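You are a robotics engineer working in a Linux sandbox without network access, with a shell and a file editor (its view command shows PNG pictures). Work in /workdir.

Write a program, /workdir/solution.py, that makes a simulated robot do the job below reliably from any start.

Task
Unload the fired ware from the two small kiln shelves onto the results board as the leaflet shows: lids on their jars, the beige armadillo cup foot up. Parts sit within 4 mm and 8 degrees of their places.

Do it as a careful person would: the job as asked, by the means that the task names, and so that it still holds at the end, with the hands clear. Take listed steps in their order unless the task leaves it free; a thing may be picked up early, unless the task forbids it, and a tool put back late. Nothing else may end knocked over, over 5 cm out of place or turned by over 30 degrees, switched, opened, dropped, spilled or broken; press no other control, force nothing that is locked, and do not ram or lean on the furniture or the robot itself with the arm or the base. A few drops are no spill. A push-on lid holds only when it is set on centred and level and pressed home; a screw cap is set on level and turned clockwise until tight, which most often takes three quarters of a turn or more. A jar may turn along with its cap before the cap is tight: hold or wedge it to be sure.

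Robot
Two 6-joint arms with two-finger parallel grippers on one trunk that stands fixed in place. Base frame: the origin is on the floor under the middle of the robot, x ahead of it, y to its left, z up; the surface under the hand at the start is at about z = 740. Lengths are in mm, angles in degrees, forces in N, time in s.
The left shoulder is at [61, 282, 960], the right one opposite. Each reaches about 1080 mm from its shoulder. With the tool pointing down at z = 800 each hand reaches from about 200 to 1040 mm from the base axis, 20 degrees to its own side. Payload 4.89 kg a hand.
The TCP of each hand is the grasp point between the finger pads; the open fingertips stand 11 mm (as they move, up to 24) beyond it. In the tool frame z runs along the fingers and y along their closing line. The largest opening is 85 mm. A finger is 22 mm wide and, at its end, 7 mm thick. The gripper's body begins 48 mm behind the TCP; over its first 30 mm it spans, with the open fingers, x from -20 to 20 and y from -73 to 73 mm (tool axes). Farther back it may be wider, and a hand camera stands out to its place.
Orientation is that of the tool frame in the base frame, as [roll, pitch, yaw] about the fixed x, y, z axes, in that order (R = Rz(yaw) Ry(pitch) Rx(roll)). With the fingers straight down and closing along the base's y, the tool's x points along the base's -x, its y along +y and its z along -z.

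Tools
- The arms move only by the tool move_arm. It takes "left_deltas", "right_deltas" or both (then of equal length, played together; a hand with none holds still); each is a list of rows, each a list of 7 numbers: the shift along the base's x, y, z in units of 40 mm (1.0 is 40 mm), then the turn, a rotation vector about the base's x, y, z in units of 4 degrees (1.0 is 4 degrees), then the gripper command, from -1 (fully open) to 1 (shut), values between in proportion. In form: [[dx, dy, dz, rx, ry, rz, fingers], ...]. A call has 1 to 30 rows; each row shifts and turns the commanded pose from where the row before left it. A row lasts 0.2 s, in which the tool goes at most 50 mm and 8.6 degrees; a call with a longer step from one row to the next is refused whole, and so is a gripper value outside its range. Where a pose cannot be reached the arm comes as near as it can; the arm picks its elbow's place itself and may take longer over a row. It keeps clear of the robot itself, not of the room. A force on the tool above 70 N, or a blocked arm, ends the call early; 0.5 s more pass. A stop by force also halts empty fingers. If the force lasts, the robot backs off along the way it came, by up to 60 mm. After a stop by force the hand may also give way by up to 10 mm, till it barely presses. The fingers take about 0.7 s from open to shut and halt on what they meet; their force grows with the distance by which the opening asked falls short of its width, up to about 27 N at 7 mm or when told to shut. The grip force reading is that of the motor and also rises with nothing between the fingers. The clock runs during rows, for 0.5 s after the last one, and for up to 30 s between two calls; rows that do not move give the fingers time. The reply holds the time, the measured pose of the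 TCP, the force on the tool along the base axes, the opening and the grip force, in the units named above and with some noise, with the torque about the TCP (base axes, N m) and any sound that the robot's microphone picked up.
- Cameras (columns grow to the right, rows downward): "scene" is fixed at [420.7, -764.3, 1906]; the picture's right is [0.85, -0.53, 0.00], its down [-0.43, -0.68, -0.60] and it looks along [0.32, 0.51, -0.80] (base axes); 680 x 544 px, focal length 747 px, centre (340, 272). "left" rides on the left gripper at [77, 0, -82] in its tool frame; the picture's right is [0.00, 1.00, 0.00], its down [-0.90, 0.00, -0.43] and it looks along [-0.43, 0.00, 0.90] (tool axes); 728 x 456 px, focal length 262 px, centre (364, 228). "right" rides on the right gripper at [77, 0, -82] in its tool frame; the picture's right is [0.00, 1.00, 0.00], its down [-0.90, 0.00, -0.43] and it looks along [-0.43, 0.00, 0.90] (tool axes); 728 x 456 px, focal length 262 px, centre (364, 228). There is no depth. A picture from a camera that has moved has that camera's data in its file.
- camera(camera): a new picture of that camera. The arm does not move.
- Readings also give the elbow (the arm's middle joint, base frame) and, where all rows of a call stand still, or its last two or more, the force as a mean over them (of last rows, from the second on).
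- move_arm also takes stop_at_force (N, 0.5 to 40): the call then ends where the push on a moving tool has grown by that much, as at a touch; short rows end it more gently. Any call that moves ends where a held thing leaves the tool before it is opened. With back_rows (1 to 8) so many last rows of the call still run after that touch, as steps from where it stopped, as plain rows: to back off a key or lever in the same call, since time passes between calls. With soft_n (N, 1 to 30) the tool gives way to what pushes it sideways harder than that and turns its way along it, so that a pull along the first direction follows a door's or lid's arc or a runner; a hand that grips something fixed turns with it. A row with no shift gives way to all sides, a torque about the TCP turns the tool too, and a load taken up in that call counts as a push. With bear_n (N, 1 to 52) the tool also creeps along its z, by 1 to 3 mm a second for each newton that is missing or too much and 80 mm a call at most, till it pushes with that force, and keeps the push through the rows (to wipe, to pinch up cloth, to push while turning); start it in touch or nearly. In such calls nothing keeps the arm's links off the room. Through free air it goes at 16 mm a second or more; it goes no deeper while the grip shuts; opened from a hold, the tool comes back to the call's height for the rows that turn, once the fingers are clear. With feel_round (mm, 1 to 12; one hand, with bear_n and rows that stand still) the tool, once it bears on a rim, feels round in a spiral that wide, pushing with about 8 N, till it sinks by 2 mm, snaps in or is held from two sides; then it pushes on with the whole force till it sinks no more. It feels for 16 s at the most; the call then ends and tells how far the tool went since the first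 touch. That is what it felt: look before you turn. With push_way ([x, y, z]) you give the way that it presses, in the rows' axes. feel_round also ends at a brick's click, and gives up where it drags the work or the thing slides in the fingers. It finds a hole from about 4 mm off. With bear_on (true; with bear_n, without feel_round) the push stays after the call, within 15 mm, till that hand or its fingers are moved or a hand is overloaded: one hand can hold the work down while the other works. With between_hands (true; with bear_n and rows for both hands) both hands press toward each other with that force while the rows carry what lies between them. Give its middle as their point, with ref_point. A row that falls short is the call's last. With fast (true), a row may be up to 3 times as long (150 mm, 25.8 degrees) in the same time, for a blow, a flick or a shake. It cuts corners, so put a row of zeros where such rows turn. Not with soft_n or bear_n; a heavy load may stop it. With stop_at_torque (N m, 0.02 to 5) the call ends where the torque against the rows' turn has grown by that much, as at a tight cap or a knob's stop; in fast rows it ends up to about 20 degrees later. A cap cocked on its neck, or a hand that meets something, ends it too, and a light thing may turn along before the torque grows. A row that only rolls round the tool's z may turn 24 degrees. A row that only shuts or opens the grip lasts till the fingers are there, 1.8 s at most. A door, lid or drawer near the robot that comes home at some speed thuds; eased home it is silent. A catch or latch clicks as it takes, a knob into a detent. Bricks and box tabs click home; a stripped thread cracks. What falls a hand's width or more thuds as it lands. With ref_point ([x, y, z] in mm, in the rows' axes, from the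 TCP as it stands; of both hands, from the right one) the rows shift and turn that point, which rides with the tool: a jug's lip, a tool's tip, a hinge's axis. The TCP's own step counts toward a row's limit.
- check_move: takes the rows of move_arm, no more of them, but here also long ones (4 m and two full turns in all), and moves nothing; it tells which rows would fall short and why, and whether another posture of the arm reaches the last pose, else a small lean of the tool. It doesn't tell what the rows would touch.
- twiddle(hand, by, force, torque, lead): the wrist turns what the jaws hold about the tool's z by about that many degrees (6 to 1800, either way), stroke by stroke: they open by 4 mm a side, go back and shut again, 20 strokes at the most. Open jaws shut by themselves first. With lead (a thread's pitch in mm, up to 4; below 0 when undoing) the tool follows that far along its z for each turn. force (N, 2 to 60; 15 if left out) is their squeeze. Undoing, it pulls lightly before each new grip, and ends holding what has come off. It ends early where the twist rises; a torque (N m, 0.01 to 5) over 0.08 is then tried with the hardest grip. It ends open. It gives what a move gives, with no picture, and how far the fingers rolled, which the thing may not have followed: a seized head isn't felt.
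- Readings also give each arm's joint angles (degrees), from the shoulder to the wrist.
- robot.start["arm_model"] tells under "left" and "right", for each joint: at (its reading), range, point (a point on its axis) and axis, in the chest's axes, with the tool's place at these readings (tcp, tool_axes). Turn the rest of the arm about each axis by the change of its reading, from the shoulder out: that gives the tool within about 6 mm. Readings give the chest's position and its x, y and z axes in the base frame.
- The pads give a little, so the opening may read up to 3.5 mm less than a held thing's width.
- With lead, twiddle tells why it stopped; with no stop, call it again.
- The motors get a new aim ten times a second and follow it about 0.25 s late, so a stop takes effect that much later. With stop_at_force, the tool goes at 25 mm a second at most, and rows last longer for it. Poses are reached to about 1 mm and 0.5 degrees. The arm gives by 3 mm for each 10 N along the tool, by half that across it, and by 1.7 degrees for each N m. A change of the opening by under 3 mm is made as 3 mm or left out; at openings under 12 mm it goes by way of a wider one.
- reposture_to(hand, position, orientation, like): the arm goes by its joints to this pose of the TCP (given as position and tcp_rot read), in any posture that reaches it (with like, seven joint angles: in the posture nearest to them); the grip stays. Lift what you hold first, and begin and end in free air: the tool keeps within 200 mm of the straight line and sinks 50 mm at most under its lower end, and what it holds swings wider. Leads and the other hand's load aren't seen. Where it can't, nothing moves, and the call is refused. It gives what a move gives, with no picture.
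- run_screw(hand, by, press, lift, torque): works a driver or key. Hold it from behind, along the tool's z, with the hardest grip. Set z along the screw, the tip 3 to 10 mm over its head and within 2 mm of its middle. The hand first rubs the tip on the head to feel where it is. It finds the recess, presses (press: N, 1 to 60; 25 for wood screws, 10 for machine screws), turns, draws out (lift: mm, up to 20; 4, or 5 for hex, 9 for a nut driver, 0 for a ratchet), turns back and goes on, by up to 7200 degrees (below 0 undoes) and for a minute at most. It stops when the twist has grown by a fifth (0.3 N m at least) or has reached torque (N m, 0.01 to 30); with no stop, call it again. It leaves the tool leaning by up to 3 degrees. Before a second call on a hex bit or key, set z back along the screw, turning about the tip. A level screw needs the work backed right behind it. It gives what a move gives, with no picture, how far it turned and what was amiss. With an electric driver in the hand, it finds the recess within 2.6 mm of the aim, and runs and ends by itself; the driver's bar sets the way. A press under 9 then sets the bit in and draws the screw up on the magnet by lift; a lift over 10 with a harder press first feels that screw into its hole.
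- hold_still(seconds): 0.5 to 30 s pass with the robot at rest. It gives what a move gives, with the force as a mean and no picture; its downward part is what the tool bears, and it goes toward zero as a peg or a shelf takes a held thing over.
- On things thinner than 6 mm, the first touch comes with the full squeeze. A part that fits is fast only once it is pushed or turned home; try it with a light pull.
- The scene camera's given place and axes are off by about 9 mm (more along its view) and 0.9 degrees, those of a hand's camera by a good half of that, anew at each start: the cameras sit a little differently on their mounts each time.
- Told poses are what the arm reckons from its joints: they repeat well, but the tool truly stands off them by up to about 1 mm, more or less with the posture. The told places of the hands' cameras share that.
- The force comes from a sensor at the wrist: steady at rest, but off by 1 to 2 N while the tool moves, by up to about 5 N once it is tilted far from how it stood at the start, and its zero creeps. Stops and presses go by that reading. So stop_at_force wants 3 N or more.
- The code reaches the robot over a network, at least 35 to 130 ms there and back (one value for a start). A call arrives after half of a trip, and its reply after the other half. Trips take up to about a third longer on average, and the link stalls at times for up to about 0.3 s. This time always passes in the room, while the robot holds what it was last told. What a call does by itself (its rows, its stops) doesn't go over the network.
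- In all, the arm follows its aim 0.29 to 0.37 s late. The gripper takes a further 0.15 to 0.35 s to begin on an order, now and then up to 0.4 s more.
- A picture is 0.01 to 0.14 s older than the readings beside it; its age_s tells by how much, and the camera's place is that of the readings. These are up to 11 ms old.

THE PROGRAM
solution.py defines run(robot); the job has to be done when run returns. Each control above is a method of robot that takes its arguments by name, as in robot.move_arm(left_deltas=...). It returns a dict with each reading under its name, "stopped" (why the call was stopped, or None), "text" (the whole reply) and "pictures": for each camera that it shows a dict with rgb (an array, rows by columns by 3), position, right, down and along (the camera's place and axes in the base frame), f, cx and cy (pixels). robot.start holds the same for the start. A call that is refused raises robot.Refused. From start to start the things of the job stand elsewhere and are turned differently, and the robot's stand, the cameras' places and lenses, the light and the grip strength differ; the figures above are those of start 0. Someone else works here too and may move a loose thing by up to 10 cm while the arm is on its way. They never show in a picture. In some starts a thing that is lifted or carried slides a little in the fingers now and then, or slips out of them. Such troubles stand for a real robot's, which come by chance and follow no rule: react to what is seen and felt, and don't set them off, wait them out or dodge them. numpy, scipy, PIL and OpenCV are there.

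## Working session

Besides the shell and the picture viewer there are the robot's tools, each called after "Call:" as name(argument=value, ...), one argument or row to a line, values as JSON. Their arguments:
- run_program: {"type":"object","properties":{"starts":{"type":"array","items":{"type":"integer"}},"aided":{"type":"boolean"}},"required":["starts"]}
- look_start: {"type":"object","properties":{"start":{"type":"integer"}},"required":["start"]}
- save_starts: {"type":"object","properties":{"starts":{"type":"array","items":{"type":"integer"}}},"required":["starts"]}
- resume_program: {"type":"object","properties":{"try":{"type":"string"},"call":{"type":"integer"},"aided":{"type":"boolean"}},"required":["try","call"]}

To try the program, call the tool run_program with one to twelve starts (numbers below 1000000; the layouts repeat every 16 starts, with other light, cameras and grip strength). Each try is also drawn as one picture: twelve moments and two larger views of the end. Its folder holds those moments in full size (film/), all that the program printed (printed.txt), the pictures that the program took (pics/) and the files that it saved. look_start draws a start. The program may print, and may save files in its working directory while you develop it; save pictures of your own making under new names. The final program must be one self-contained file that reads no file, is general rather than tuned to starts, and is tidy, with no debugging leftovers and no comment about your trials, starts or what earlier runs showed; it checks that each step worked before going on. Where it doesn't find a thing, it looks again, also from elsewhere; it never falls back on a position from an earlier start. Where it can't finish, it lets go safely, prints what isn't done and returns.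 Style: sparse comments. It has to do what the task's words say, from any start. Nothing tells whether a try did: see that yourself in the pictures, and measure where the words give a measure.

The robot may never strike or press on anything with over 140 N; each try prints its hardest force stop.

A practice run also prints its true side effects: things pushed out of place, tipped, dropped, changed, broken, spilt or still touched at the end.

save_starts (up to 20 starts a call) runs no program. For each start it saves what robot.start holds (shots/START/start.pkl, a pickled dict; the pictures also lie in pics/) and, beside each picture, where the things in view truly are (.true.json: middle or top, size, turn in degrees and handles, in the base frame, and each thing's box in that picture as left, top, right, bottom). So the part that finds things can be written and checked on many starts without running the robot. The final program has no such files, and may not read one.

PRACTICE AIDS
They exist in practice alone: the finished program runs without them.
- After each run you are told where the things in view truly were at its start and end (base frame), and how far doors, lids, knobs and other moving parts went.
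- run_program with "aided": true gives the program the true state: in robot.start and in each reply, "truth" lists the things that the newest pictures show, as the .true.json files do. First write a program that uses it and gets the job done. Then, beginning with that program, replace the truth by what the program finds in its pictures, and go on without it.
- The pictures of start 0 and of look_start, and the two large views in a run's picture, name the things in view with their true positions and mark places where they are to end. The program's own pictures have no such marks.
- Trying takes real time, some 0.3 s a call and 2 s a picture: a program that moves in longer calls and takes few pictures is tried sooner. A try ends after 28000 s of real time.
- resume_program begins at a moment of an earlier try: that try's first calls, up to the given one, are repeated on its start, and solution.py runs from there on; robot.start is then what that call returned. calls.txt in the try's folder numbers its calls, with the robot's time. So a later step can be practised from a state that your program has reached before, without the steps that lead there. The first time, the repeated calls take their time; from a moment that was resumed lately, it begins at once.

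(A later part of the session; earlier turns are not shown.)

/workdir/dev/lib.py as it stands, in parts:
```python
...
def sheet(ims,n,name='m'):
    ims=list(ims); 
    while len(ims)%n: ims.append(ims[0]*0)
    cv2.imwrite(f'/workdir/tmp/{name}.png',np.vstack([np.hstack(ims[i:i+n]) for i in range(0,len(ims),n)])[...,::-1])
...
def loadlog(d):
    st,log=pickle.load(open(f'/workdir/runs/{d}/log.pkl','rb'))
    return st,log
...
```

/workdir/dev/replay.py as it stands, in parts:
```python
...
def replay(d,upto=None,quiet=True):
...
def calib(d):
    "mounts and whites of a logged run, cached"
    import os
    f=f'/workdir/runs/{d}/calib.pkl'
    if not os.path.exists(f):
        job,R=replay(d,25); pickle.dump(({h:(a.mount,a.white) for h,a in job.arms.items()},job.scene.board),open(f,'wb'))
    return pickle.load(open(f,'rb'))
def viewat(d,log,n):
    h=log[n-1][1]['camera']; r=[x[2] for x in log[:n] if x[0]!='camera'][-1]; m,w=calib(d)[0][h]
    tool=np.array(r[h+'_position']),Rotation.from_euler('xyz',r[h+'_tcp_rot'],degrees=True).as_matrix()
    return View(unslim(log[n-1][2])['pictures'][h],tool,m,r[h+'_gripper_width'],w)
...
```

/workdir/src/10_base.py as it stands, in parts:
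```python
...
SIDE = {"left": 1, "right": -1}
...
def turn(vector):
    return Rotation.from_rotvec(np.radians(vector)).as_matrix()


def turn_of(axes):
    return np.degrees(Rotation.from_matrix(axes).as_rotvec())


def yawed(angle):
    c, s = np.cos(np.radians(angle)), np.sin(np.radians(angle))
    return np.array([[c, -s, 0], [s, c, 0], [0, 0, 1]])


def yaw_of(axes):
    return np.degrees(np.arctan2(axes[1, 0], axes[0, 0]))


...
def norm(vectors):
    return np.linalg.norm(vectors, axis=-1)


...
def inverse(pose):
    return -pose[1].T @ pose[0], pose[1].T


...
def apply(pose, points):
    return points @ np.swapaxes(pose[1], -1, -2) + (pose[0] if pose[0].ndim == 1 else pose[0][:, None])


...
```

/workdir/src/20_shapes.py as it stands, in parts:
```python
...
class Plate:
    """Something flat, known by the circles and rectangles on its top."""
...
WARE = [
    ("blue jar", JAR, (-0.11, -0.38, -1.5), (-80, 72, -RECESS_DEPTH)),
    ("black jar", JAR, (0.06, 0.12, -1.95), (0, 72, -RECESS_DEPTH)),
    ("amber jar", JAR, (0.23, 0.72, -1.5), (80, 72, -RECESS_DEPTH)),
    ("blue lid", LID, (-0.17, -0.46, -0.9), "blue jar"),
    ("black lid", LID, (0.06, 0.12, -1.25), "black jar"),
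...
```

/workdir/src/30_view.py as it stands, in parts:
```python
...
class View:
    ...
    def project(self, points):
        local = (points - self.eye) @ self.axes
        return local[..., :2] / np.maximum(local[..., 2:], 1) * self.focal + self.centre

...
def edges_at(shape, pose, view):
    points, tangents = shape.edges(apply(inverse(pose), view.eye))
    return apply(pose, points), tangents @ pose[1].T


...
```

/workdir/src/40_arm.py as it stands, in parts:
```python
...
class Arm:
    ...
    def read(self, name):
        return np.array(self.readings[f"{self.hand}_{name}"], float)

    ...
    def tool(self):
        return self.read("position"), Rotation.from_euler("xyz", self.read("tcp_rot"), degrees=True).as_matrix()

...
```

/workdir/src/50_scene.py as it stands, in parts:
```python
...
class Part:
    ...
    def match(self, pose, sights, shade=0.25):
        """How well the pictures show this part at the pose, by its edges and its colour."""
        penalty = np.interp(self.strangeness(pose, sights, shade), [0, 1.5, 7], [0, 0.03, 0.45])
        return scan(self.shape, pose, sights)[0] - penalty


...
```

```bash
cd /workdir; cat > tmp/h4.py <<'E'
exec(open('/workdir/dev/replay.py').read())
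for d in ['010_start8']:
    st,log=loadlog(d); cmd={h:np.array(st[h+'_position']) for h in SIDE}; rot={h:Rotation.from_euler('xyz',st[h+'_tcp_rot'],degrees=True).as_matrix() for h in SIDE}
    for n,(nm,kw,r) in enumerate(log,1):
        if nm=='camera': continue
        h='left' if 'left_deltas' in kw else 'right'; D=np.array(kw[h+'_deltas'])
        cmd[h]=cmd[h]+D[:,:3].sum(0)*40
        for row in D: rot[h]=turn(row[3:6]*4)@rot[h]
        R=Rotation.from_euler('xyz',r[h+'_tcp_rot'],degrees=True).as_matrix()
        if h=='left': print(n,h,'move',(D[:,:3].sum(0)*40).round(1),'err',(np.array(r[h+'_position'])-cmd[h]).round(1),turn_of(R@rot[h].T).round(1),'STOP' if r['stopped'] else '')
        if r['stopped']: cmd[h]=np.array(r[h+'_position']); rot[h]=R
E
python3 tmp/h4.py
```

```text
1 left move [-48.7 138.8  33.4] err [ 0.7 -0.7  0.7] [ 0.1  0.  -0.1] 
15 left move [ 187.9 -332.5 -100.6] err [ 0.3 -0.1  0.1] [ 0.2 -0.2  0.3] 
17 left move [ 30.4  19.4 -39.5] err [-0.  -0.1 -0.1] [-0.1 -0.2 -0. ] 
19 left move [-9.7 -0.1  0.2] err [ 0.9 -0.4  0. ] [-0.  -0.   0.1] 
21 left move [-21.    0.3  19.9] err [ 0.7 -0.5 -0.7] [-0.1  0.   0.1] 
23 left move [-89.8 110.1 130.7] err [ 0.9 -0.7 -0.2] [-0.2 -0.  -0.1] 
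25 left move [-44.  153.7 -70.2] err [ 0.7 -1.1 -0.1] [ 0.   0.1 -0. ] 
27 left move [89.8 14.9 39.9] err [ 0.4 -0.7 -0.1] [-0.1 -0.1  0.2] 
29 left move [32.6 76.5  8.5] err [ 0.9 -1.2 -0.2] [0.  0.2 0.1] 
31 left move [-177.2  -41.2   11.3] err [ 0.9 -0.8  0.4] [-0.2  0.1 -0.1] 
39 left move [ 256.   -84.8 -161.9] err [ 0.8 -1.1  0.2] [-0.1 -0.1 -0.2] 
41 left move [ -0.4   0.5 -45.4] err [ 1.9 -0.6  0.5] [-0.  -0.2  0.2] 
42 left move [0. 0. 0.] err [ 1.8 -0.6  0.7] [ 0.1 -0.2  0.2] 
44 left move [ 0.  0. 20.] err [ 1.4 -1.1  0.3] [ 0.1 -0.2  0.2] 
46 left move [  41.7 -190.    73.4] err [ 1.4 -0.6  0.1] [-0.2 -0.2 -0. ] 
48 left move [  0.4  -0.9 -87.8] err [ 1.1 -0.9  0.2] [-0.3 -0.1 -0.2] 
50 left move [  0.1   0.4 -20.1] err [ 0.9 -1.4  4.4] [-0.  -0.2  0.1] STOP
51 left move [0. 0. 0.] err [0. 0. 0.] [0. 0. 0.] 
52 left move [ 0.  0. 55.] err [-0.3  0.  -0.1] [0. 0. 0.] 
54 left move [-297.5  274.9  162.4] err [-0.3  0.   0.2] [-0.   0.3  0. ] 
105 left move [ 158.3 -419.5 -164. ] err [-0.4  1.   0.2] [ 0.   0.3 -0. ] 
107 left move [ -0.5  -1.  -45. ] err [0.2 0.8 0.3] [-0.4  0.2 -0.2] 
108 left move [0. 0. 0.] err [0.3 0.8 0.3] [-0.4  0.2 -0.2] 
110 left move [ 0.  0. 20.] err [0.6 1.  0.6] [-0.4  0.2 -0.2] 
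112 left move [ 94.6 127.1  75.7] err [ 0.1  0.4 -0.6] [ 0.1  0.3 -0. ] 
114 left move [43.1 19.4  1.2] err [-0.3  0.7  0.2] [-0.   0.3  0.2] 
116 left move [  0.9  -0.3 -41.3] err [0.6 0.1 0.1] [-0.1  0.5 -0.2] 
118 left move [-1.1  0.6 -1.9] err [0.5 0.1 0.5] [-0.2  0.7  0. ] 
119 left move [  0.1   0.1 -18.4] err [ 0.2  0.3 10.6] [-0.   0.1  0.2] STOP
120 left move [ 0.4 -0.2  9.9] err [0.  0.3 0.2] [-0.1  0.2 -0.3] 
122 left move [ -0.3  -0.3 -20.2] err [ 0.9  0.3 10.2] [-0.2  0.2 -0.6] STOP
123 left move [-0.8  0.  10. ] err [-0.8 -0.3  0.1] [-0.   0.1  0.2] 
125 left move [ 0.9  0.3 -2.1] err [-0.   0.1 -0.1] [-0.1  0.2  0.5] 
126 left move [ -0.8  -0.5 -17.8] err [0.4 0.  9.7] [-0.2  0.2  0.7] STOP
128 left move [0. 0. 0.] err [-0.7  0.4  0.1] [0. 0. 0.] 
```

```bash
cd /workdir; cat > dev/final.py <<'E'
exec(open('/workdir/dev/replay.py').read())
TN={'jar':'spice jar','lid':'spice jar lid','vase':'posy vase','cup':'armadillo cup','ring':'draw ring','pack':'slumped cone pat'}
import re,os
for d in sys.argv[1:]:
    st,log=loadlog(d); board=calib(d)[1]
    f=f'runs/{d}/notes.txt'; f=f if os.path.exists(f) else f'runs/{d}/printed.txt'
    out=[]
    for l in open(f).read().splitlines():
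        if l.startswith('====='): name=' '.join(l.split()[1:3]); prev=None
        m=re.match(r'\s*\[(\d+) pic (\w+)',l)
        if m: prev=n if 'n' in dir() else None; n=int(m[1]); h=m[2]
        if l.startswith('placed'):
            w=[w for w in WARE if w[0]==name][0]; pl=w[3] if not isinstance(w[3],str) else [x for x in WARE if x[0]==w[3]][0][3]
            g=apply(board,np.array(pl,float)); head=yawed(yaw_of(viewat(d,log,n).tool[1])); e=[]
            for k in (prev,n):
                C=[t for t in log[k-1][2]['truth'] if t['name']==TN[name.split()[1]] and norm((t['centre']-g)[:2])<12]
                e.append(((C[0]['centre']-g)@head)[:2].round(1).tolist() if C else None)
            if e[1]: out.append(f'{name} {e[0]}>{e[1]}')
    print(d,'; '.join(out))
E
python3 dev/final.py 009_start1 009_start3 010_start7 010_start9; grep -A22 "===== orange ring" runs/010_start9/notes.txt | cut -c1-150
```

```text
009_start1 blue jar [-0.5, -0.1]>[0.6, 0.8]; black jar [-1.4, -0.7]>[-1.3, 0.3]; amber jar [-0.3, 0.3]>[-0.3, 0.3]; blue lid [1.5, 0.0]>[1.5, 0.0]; black lid [0.8, -1.4]>[0.8, -2.4]; amber lid [0.1, 0.4]>[0.1, 0.4]; white vase [1.6, 0.4]>[2.0, -0.9]; teal vase [1.7, 0.3]>[1.7, 0.3]; green cup [-0.8, -0.3]>[0.2, -0.1]; rust cup [-0.7, -0.0]>[-0.1, 0.8]; red cup [-0.0, 0.4]>[0.3, -0.9]; beige cup [0.8, -0.8]>[0.0, -0.1]; cream ring [0.7, -0.3]>[0.7, -0.3]; yellow ring [0.1, 0.1]>[0.1, 0.1]; orange ring [-0.3, -0.4]>[0.4, 0.4]
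009_start3 blue jar [0.4, -0.1]>[0.4, -0.1]; black jar [-0.5, -0.3]>[-0.5, -0.3]; amber jar [-0.2, -0.8]>[-0.8, 0.5]; blue lid [1.4, 0.1]>[1.4, -0.9]; black lid [1.4, 1.4]>[1.3, 0.4]; amber lid [0.1, -0.1]>[0.1, -0.1]; white vase [2.6, -0.6]>[2.1, -1.5]; teal vase [1.9, -0.5]>[1.9, -0.5]; green cup [-0.1, 0.4]>[-0.1, -0.6]; rust cup [-0.3, -0.1]>[-0.3, -0.1]; red cup [0.7, -0.1]>[-0.6, -0.6]; beige cup [-0.8, -0.3]>[0.1, -0.8]; cream ring [0.6, 0.1]>[0.6, 0.1]; yellow ring [-0.0, -0.2]>[-0.0, -0.2]; orange ring [0.6, 0.3]>[0.6, 0.3]
010_start7 blue jar [-0.9, 0.7]>[-0.4, -0.6]; black jar [-0.1, 0.1]>[-0.1, 0.1]; amber jar [0.9, -0.4]>[-0.5, -0.8]; blue lid [-0.2, 0.3]>[-0.1, -0.7]; black lid [1.0, -0.1]>[0.0, 0.2]; amber lid [2.1, 0.1]>[0.1, 0.1]; white vase [-0.6, -0.4]>[0.3, -0.9]; teal vase [1.9, 1.2]>[2.4, 0.3]; green cup [0.8, -0.6]>[0.8, -0.6]; rust cup [-0.0, 0.3]>[0.8, -0.3]; red cup [0.9, -0.4]>[-0.0, 0.1]; beige cup [0.0, -0.0]>[-0.8, 0.4]; cream ring [0.4, -0.1]>[-1.0, 0.1]; yellow ring [-0.1, -0.5]>[-0.8, 0.3]; orange ring [-0.9, -0.2]>[-0.2, 0.5]
010_start9 blue jar [0.5, -0.5]>[0.8, 0.4]; black jar [-0.5, 0.0]>[-0.5, 0.0]; amber jar [-1.2, 0.7]>[-0.5, 0.0]; blue lid [-0.1, 0.7]>[-0.1, 0.7]; black lid [-1.4, -0.1]>[-1.4, -0.1]; amber lid [-0.4, -0.4]>[-1.4, -0.3]; white vase [0.9, 0.2]>[1.8, -0.4]; teal vase [1.4, 0.9]>[1.6, -0.1]; green cup [0.2, 0.6]>[-0.8, 0.7]; rust cup [-0.9, 0.2]>[-0.9, 0.2]; red cup [-0.1, -0.3]>[0.5, 0.4]; beige cup [-0.4, -0.5]>[0.1, 0.3]; cream ring [-0.2, 0.6]>[-0.2, 0.6]; yellow ring [0.4, 0.4]>[-1.0, 0.5]; orange ring [-0.1, 0.6]>[-0.9, 0.1]
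===== orange ring 555.3
way orange ring right 2.2 2.2
  [301 pic right]
pick orange ring 0.85 [ 805.  -337.6  765. ] [-0.   0.1 -0. ]
width 34.8 [-1.2 -0.4  0.2]
  [304 pic right]
grip 0.79 [-0.5 -0.1  0.4] [-0.8  0.1 -0.2]
  [306 pic right]
grip 0.89 [-0.3 -0.   0.2] [ 0.1 -0.8  0. ]
landing orange ring goal 1.3
  [308 pic right]
grip 0.81 [-0.3 -0.   0.1] [ 0.1 -1.3  0. ]
board 0.81 shown 0.20 [-0.1 -0.   0. ]
  [310 pic right]
grip 0.78 [-0.5 -0.   0.3] [-0.1 -2.7 -0. ]
board 0.81 shown 0.18 [-0.1 -0.1  0. ]
down True gap -0.2 [-1.1  0.   0.3] 34.8
  [314 pic right]
board 0.80 shown 0.21 [-0.  -0.2  0. ]
placed orange ring 0.67 [-0.5  0.6 -0.8] tilt 0.4
===== dark ring 582.7
way dark ring left 1.9 1.9
  [317 pic left]
```

```bash
cd /workdir; cat runs/008_start0/printed.txt runs/009_start[123]/printed.txt runs/010*/notes.txt | grep "^weak" | awk '{k=$2" "$3; a[k]=a[k]" "$4} END{for(k in a) print k, a[k]}' | cut -c1-260; grep -A12 "===== black jar" runs/009_start3/printed.txt | cut -c1-120;  grep -A16 "===== blue jar" runs/010_start10/notes.txt | cut -c1-120; python3 - <<'E'
import json,glob,numpy as np
for s in range(16):
    for f in glob.glob(f'/workdir/shots/{s}/pics/*.true.json'):
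        T=json.load(open(f))['things']
        b=[t for t in T if 'board' in t['name']]; l=[t for t in T if 'leaflet' in t['name']]
        if b and l: print(s,b[0]['centre'],b[0]['yaw'],l[0])
E
```

```text
amber jar  0.45
orange ring  0.44
amber lid  0.33 0.39 0.40
red cup  0.42
yellow ring  0.36
teal vase  0.12
beige cup  0.42 0.44
===== black jar 128.2
way black jar right 1.9 1.9
  [56 pic right]
board 0.77 shown 0.15 [-0.9 -0.4  0. ]
weak teal vase 0.12
pick black jar 0.77 [ 891.3 -298.4  765. ] [-0.5 -1.3  0. ]
width 52.0 [-0.3  0.3  0. ]
  [59 pic right]
grip 0.78 [-3.6  0.1 -0.5] [ 0.3 -4.4  0.1]
  [61 pic right]
grip 0.80 [ 0.5  0.1 -0.9] [0.2 1.6 0. ]
landing black jar goal 1.6
  [64 pic right]
===== blue jar 88.0
way blue jar left 1.5 1.5
  [40 pic left]
pick blue jar -0.08 [984.3 235.9 765. ] [7.6 2.9 0. ]
TROUBLE the blue jar is not where it was
  [42 pic left]
  [44 pic left]
  [46 pic left]
   hunt blue jar 0.79 [946.1 230.5 765. ] True True
way blue jar left 1.5 1.5
  [48 pic left]
pick blue jar 0.75 [945.7 230.9 765. ] [-0.3  0.4  0. ]
width 53.5 [ 0.2 -1.  -0.1]
  [51 pic left]
grip 0.80 [-0.2  0.  -1.4] [-1.1 -2.6 -0.5]
  [53 pic left]
grip 0.78 [-0.2 -0.1 -1.5] [-0.8 -2.4 -0.4]
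```

```bash
cd /workdir; cat > tmp/a9.py <<'E'
exec(open('/workdir/dev/replay.py').read())
import os
for d in sorted(os.listdir('runs')):
    if not os.path.exists(f'runs/{d}/log.pkl'): continue
    st,log=loadlog(d); seen={}
    for nm,kw,r in log:
        for t in r.get('truth',[]):
            if t['name'] not in('spice jar','spice jar lid','posy vase','armadillo cup','draw ring'): seen.setdefault(t['name'],t)
    b=seen.pop('results board',None)
    if not b: continue
    P=np.array(b['centre']),yawed(b['yaw'])
    print(d,[(k,apply(inverse(P),np.array(t['centre'])).round(0).tolist(),t['size'],t['yaw']-b['yaw'],t['tilt'],t['foot_top_z']) for k,t in seen.items() if 'shelf' not in k and 'cone' not in k])
E
python3 tmp/a9.py | cut -c1-400; python3 -c "
import cv2,numpy as np
ims=[cv2.imread(f'/workdir/runs/010_start{s}/pics/000_scene.png') for s in (5,6,7,9)]
cv2.imwrite('/workdir/tmp/m.png',np.vstack([np.hstack(ims[:2]),np.hstack(ims[2:])]))"
```

```text
007_start0 []
008_start0 []
009_start1 []
009_start2 []
009_start3 []
009_start4 []
010_start10 []
010_start5 []
010_start6 []
010_start7 []
010_start8 []
010_start9 []
```

View /workdir/tmp/m.png

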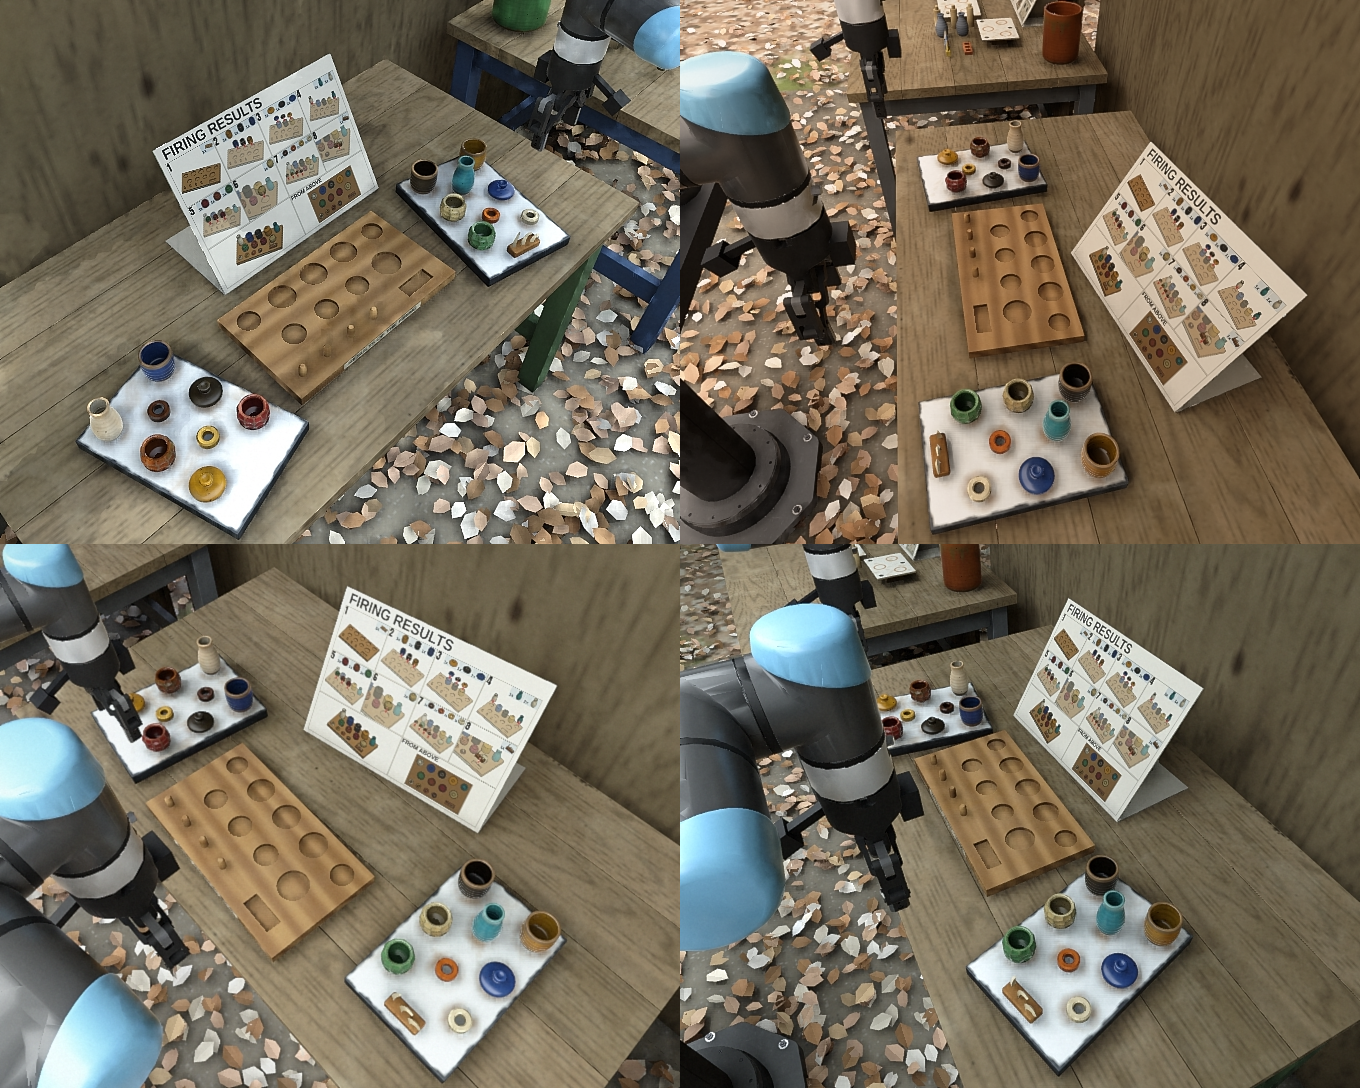

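```bash
cd /workdir; cat > tmp/a10.py <<'E'
exec(open('/workdir/dev/lib.py').read())
ims=[]
for s in range(16):
    st=pickle.load(open(f'shots/{s}/start.pkl','rb')); p=st['pictures']['scene']
    A=np.array([p['right'],p['down'],p['along']]).T
    X=np.arange(1300,550,-4.); Y=np.arange(720,-720,-4.)
    P=np.stack([X[:,None]+0*Y,0*X[:,None]+Y,740+0*X[:,None]*Y],-1)
    L=(P-p['position'])@A; uv=L[...,:2]/L[...,2:]*p['f']+[p['cx'],p['cy']]
    im=cv2.remap(p['rgb'],uv.astype('f4'),None,1)
    for x in (1000,1100): im[int((1300-x)/4),::3]=(255,0,0)
    for y in (-300,0,300): im[::3,int((720-y)/4)]=(0,0,255)
    ims.append(im)
sheet(ims,4)
E
python3 tmp/a10.py
```

```text
(no output)
```

View /workdir/tmp/m.png

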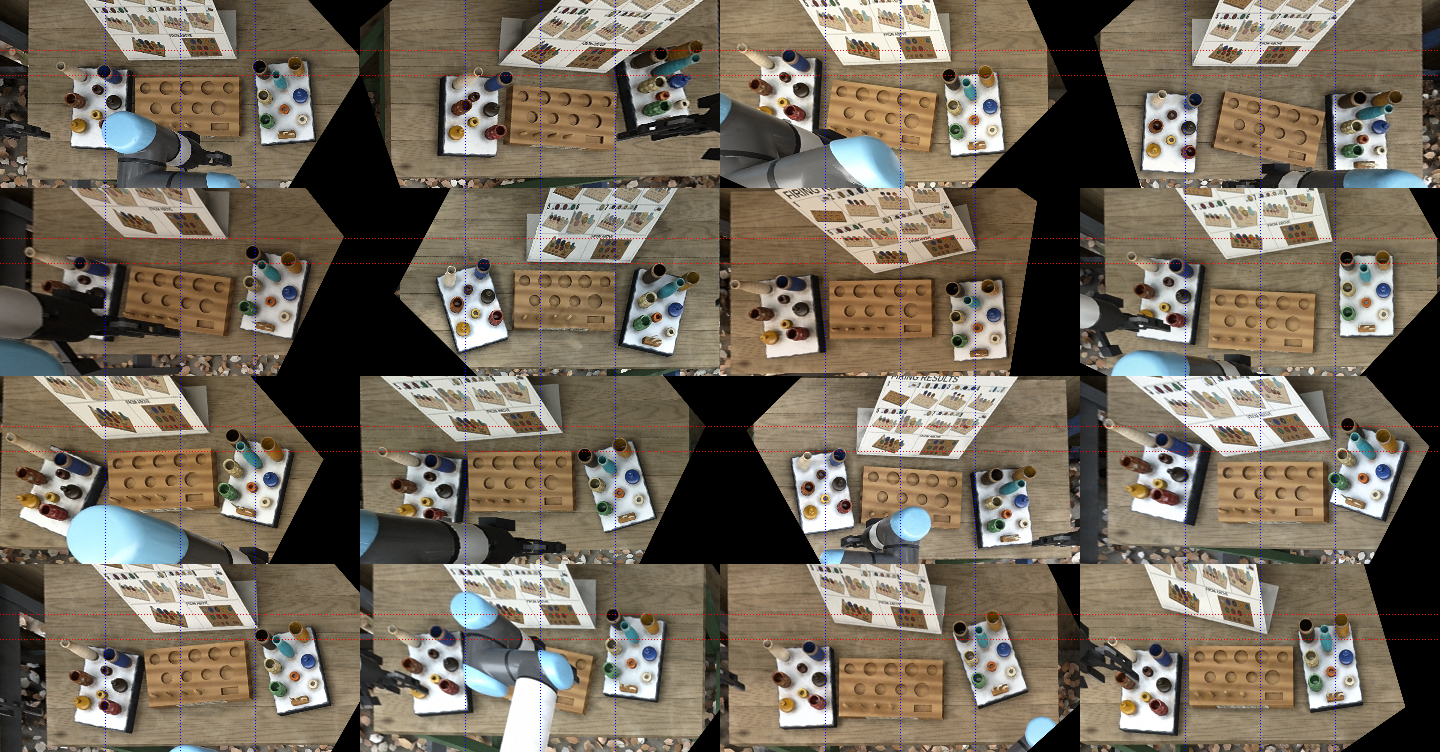

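```bash
cd /workdir; cat > tmp/a11.py <<'E'
exec(open('/workdir/dev/replay.py').read())
d='010_start8'; st,log=loadlog(d)
ns=[n for n in range(1,26) if log[n-1][0]=='camera']; print(ns)
def leaflet(w,L,tilt):
    P=Plate([],[(0,L/2,w/2,L/2)]); R=turn([tilt,0,0]); P.points=P.points@R.T; P.tangents=P.tangents@R.T; return P
V=[viewat(d,log,n) for n in ns]
pose=np.array([1048,87,740.]),yawed(-85)
ims=[]
for v in (V[0],V[1],V[5],V[10]):
    im=v.rgb.astype('u1').copy()
    for u in v.project(edges_at(leaflet(420,320,56),pose,v)[0]): cv2.circle(im,tuple(u.astype(int).tolist()),1,(255,0,0),-1)
    ims.append(im)
sheet(ims,2)
E
python3 tmp/a11.py
```

```text
[3, 5, 7, 9, 11, 13, 16, 18, 20, 22, 24]
```

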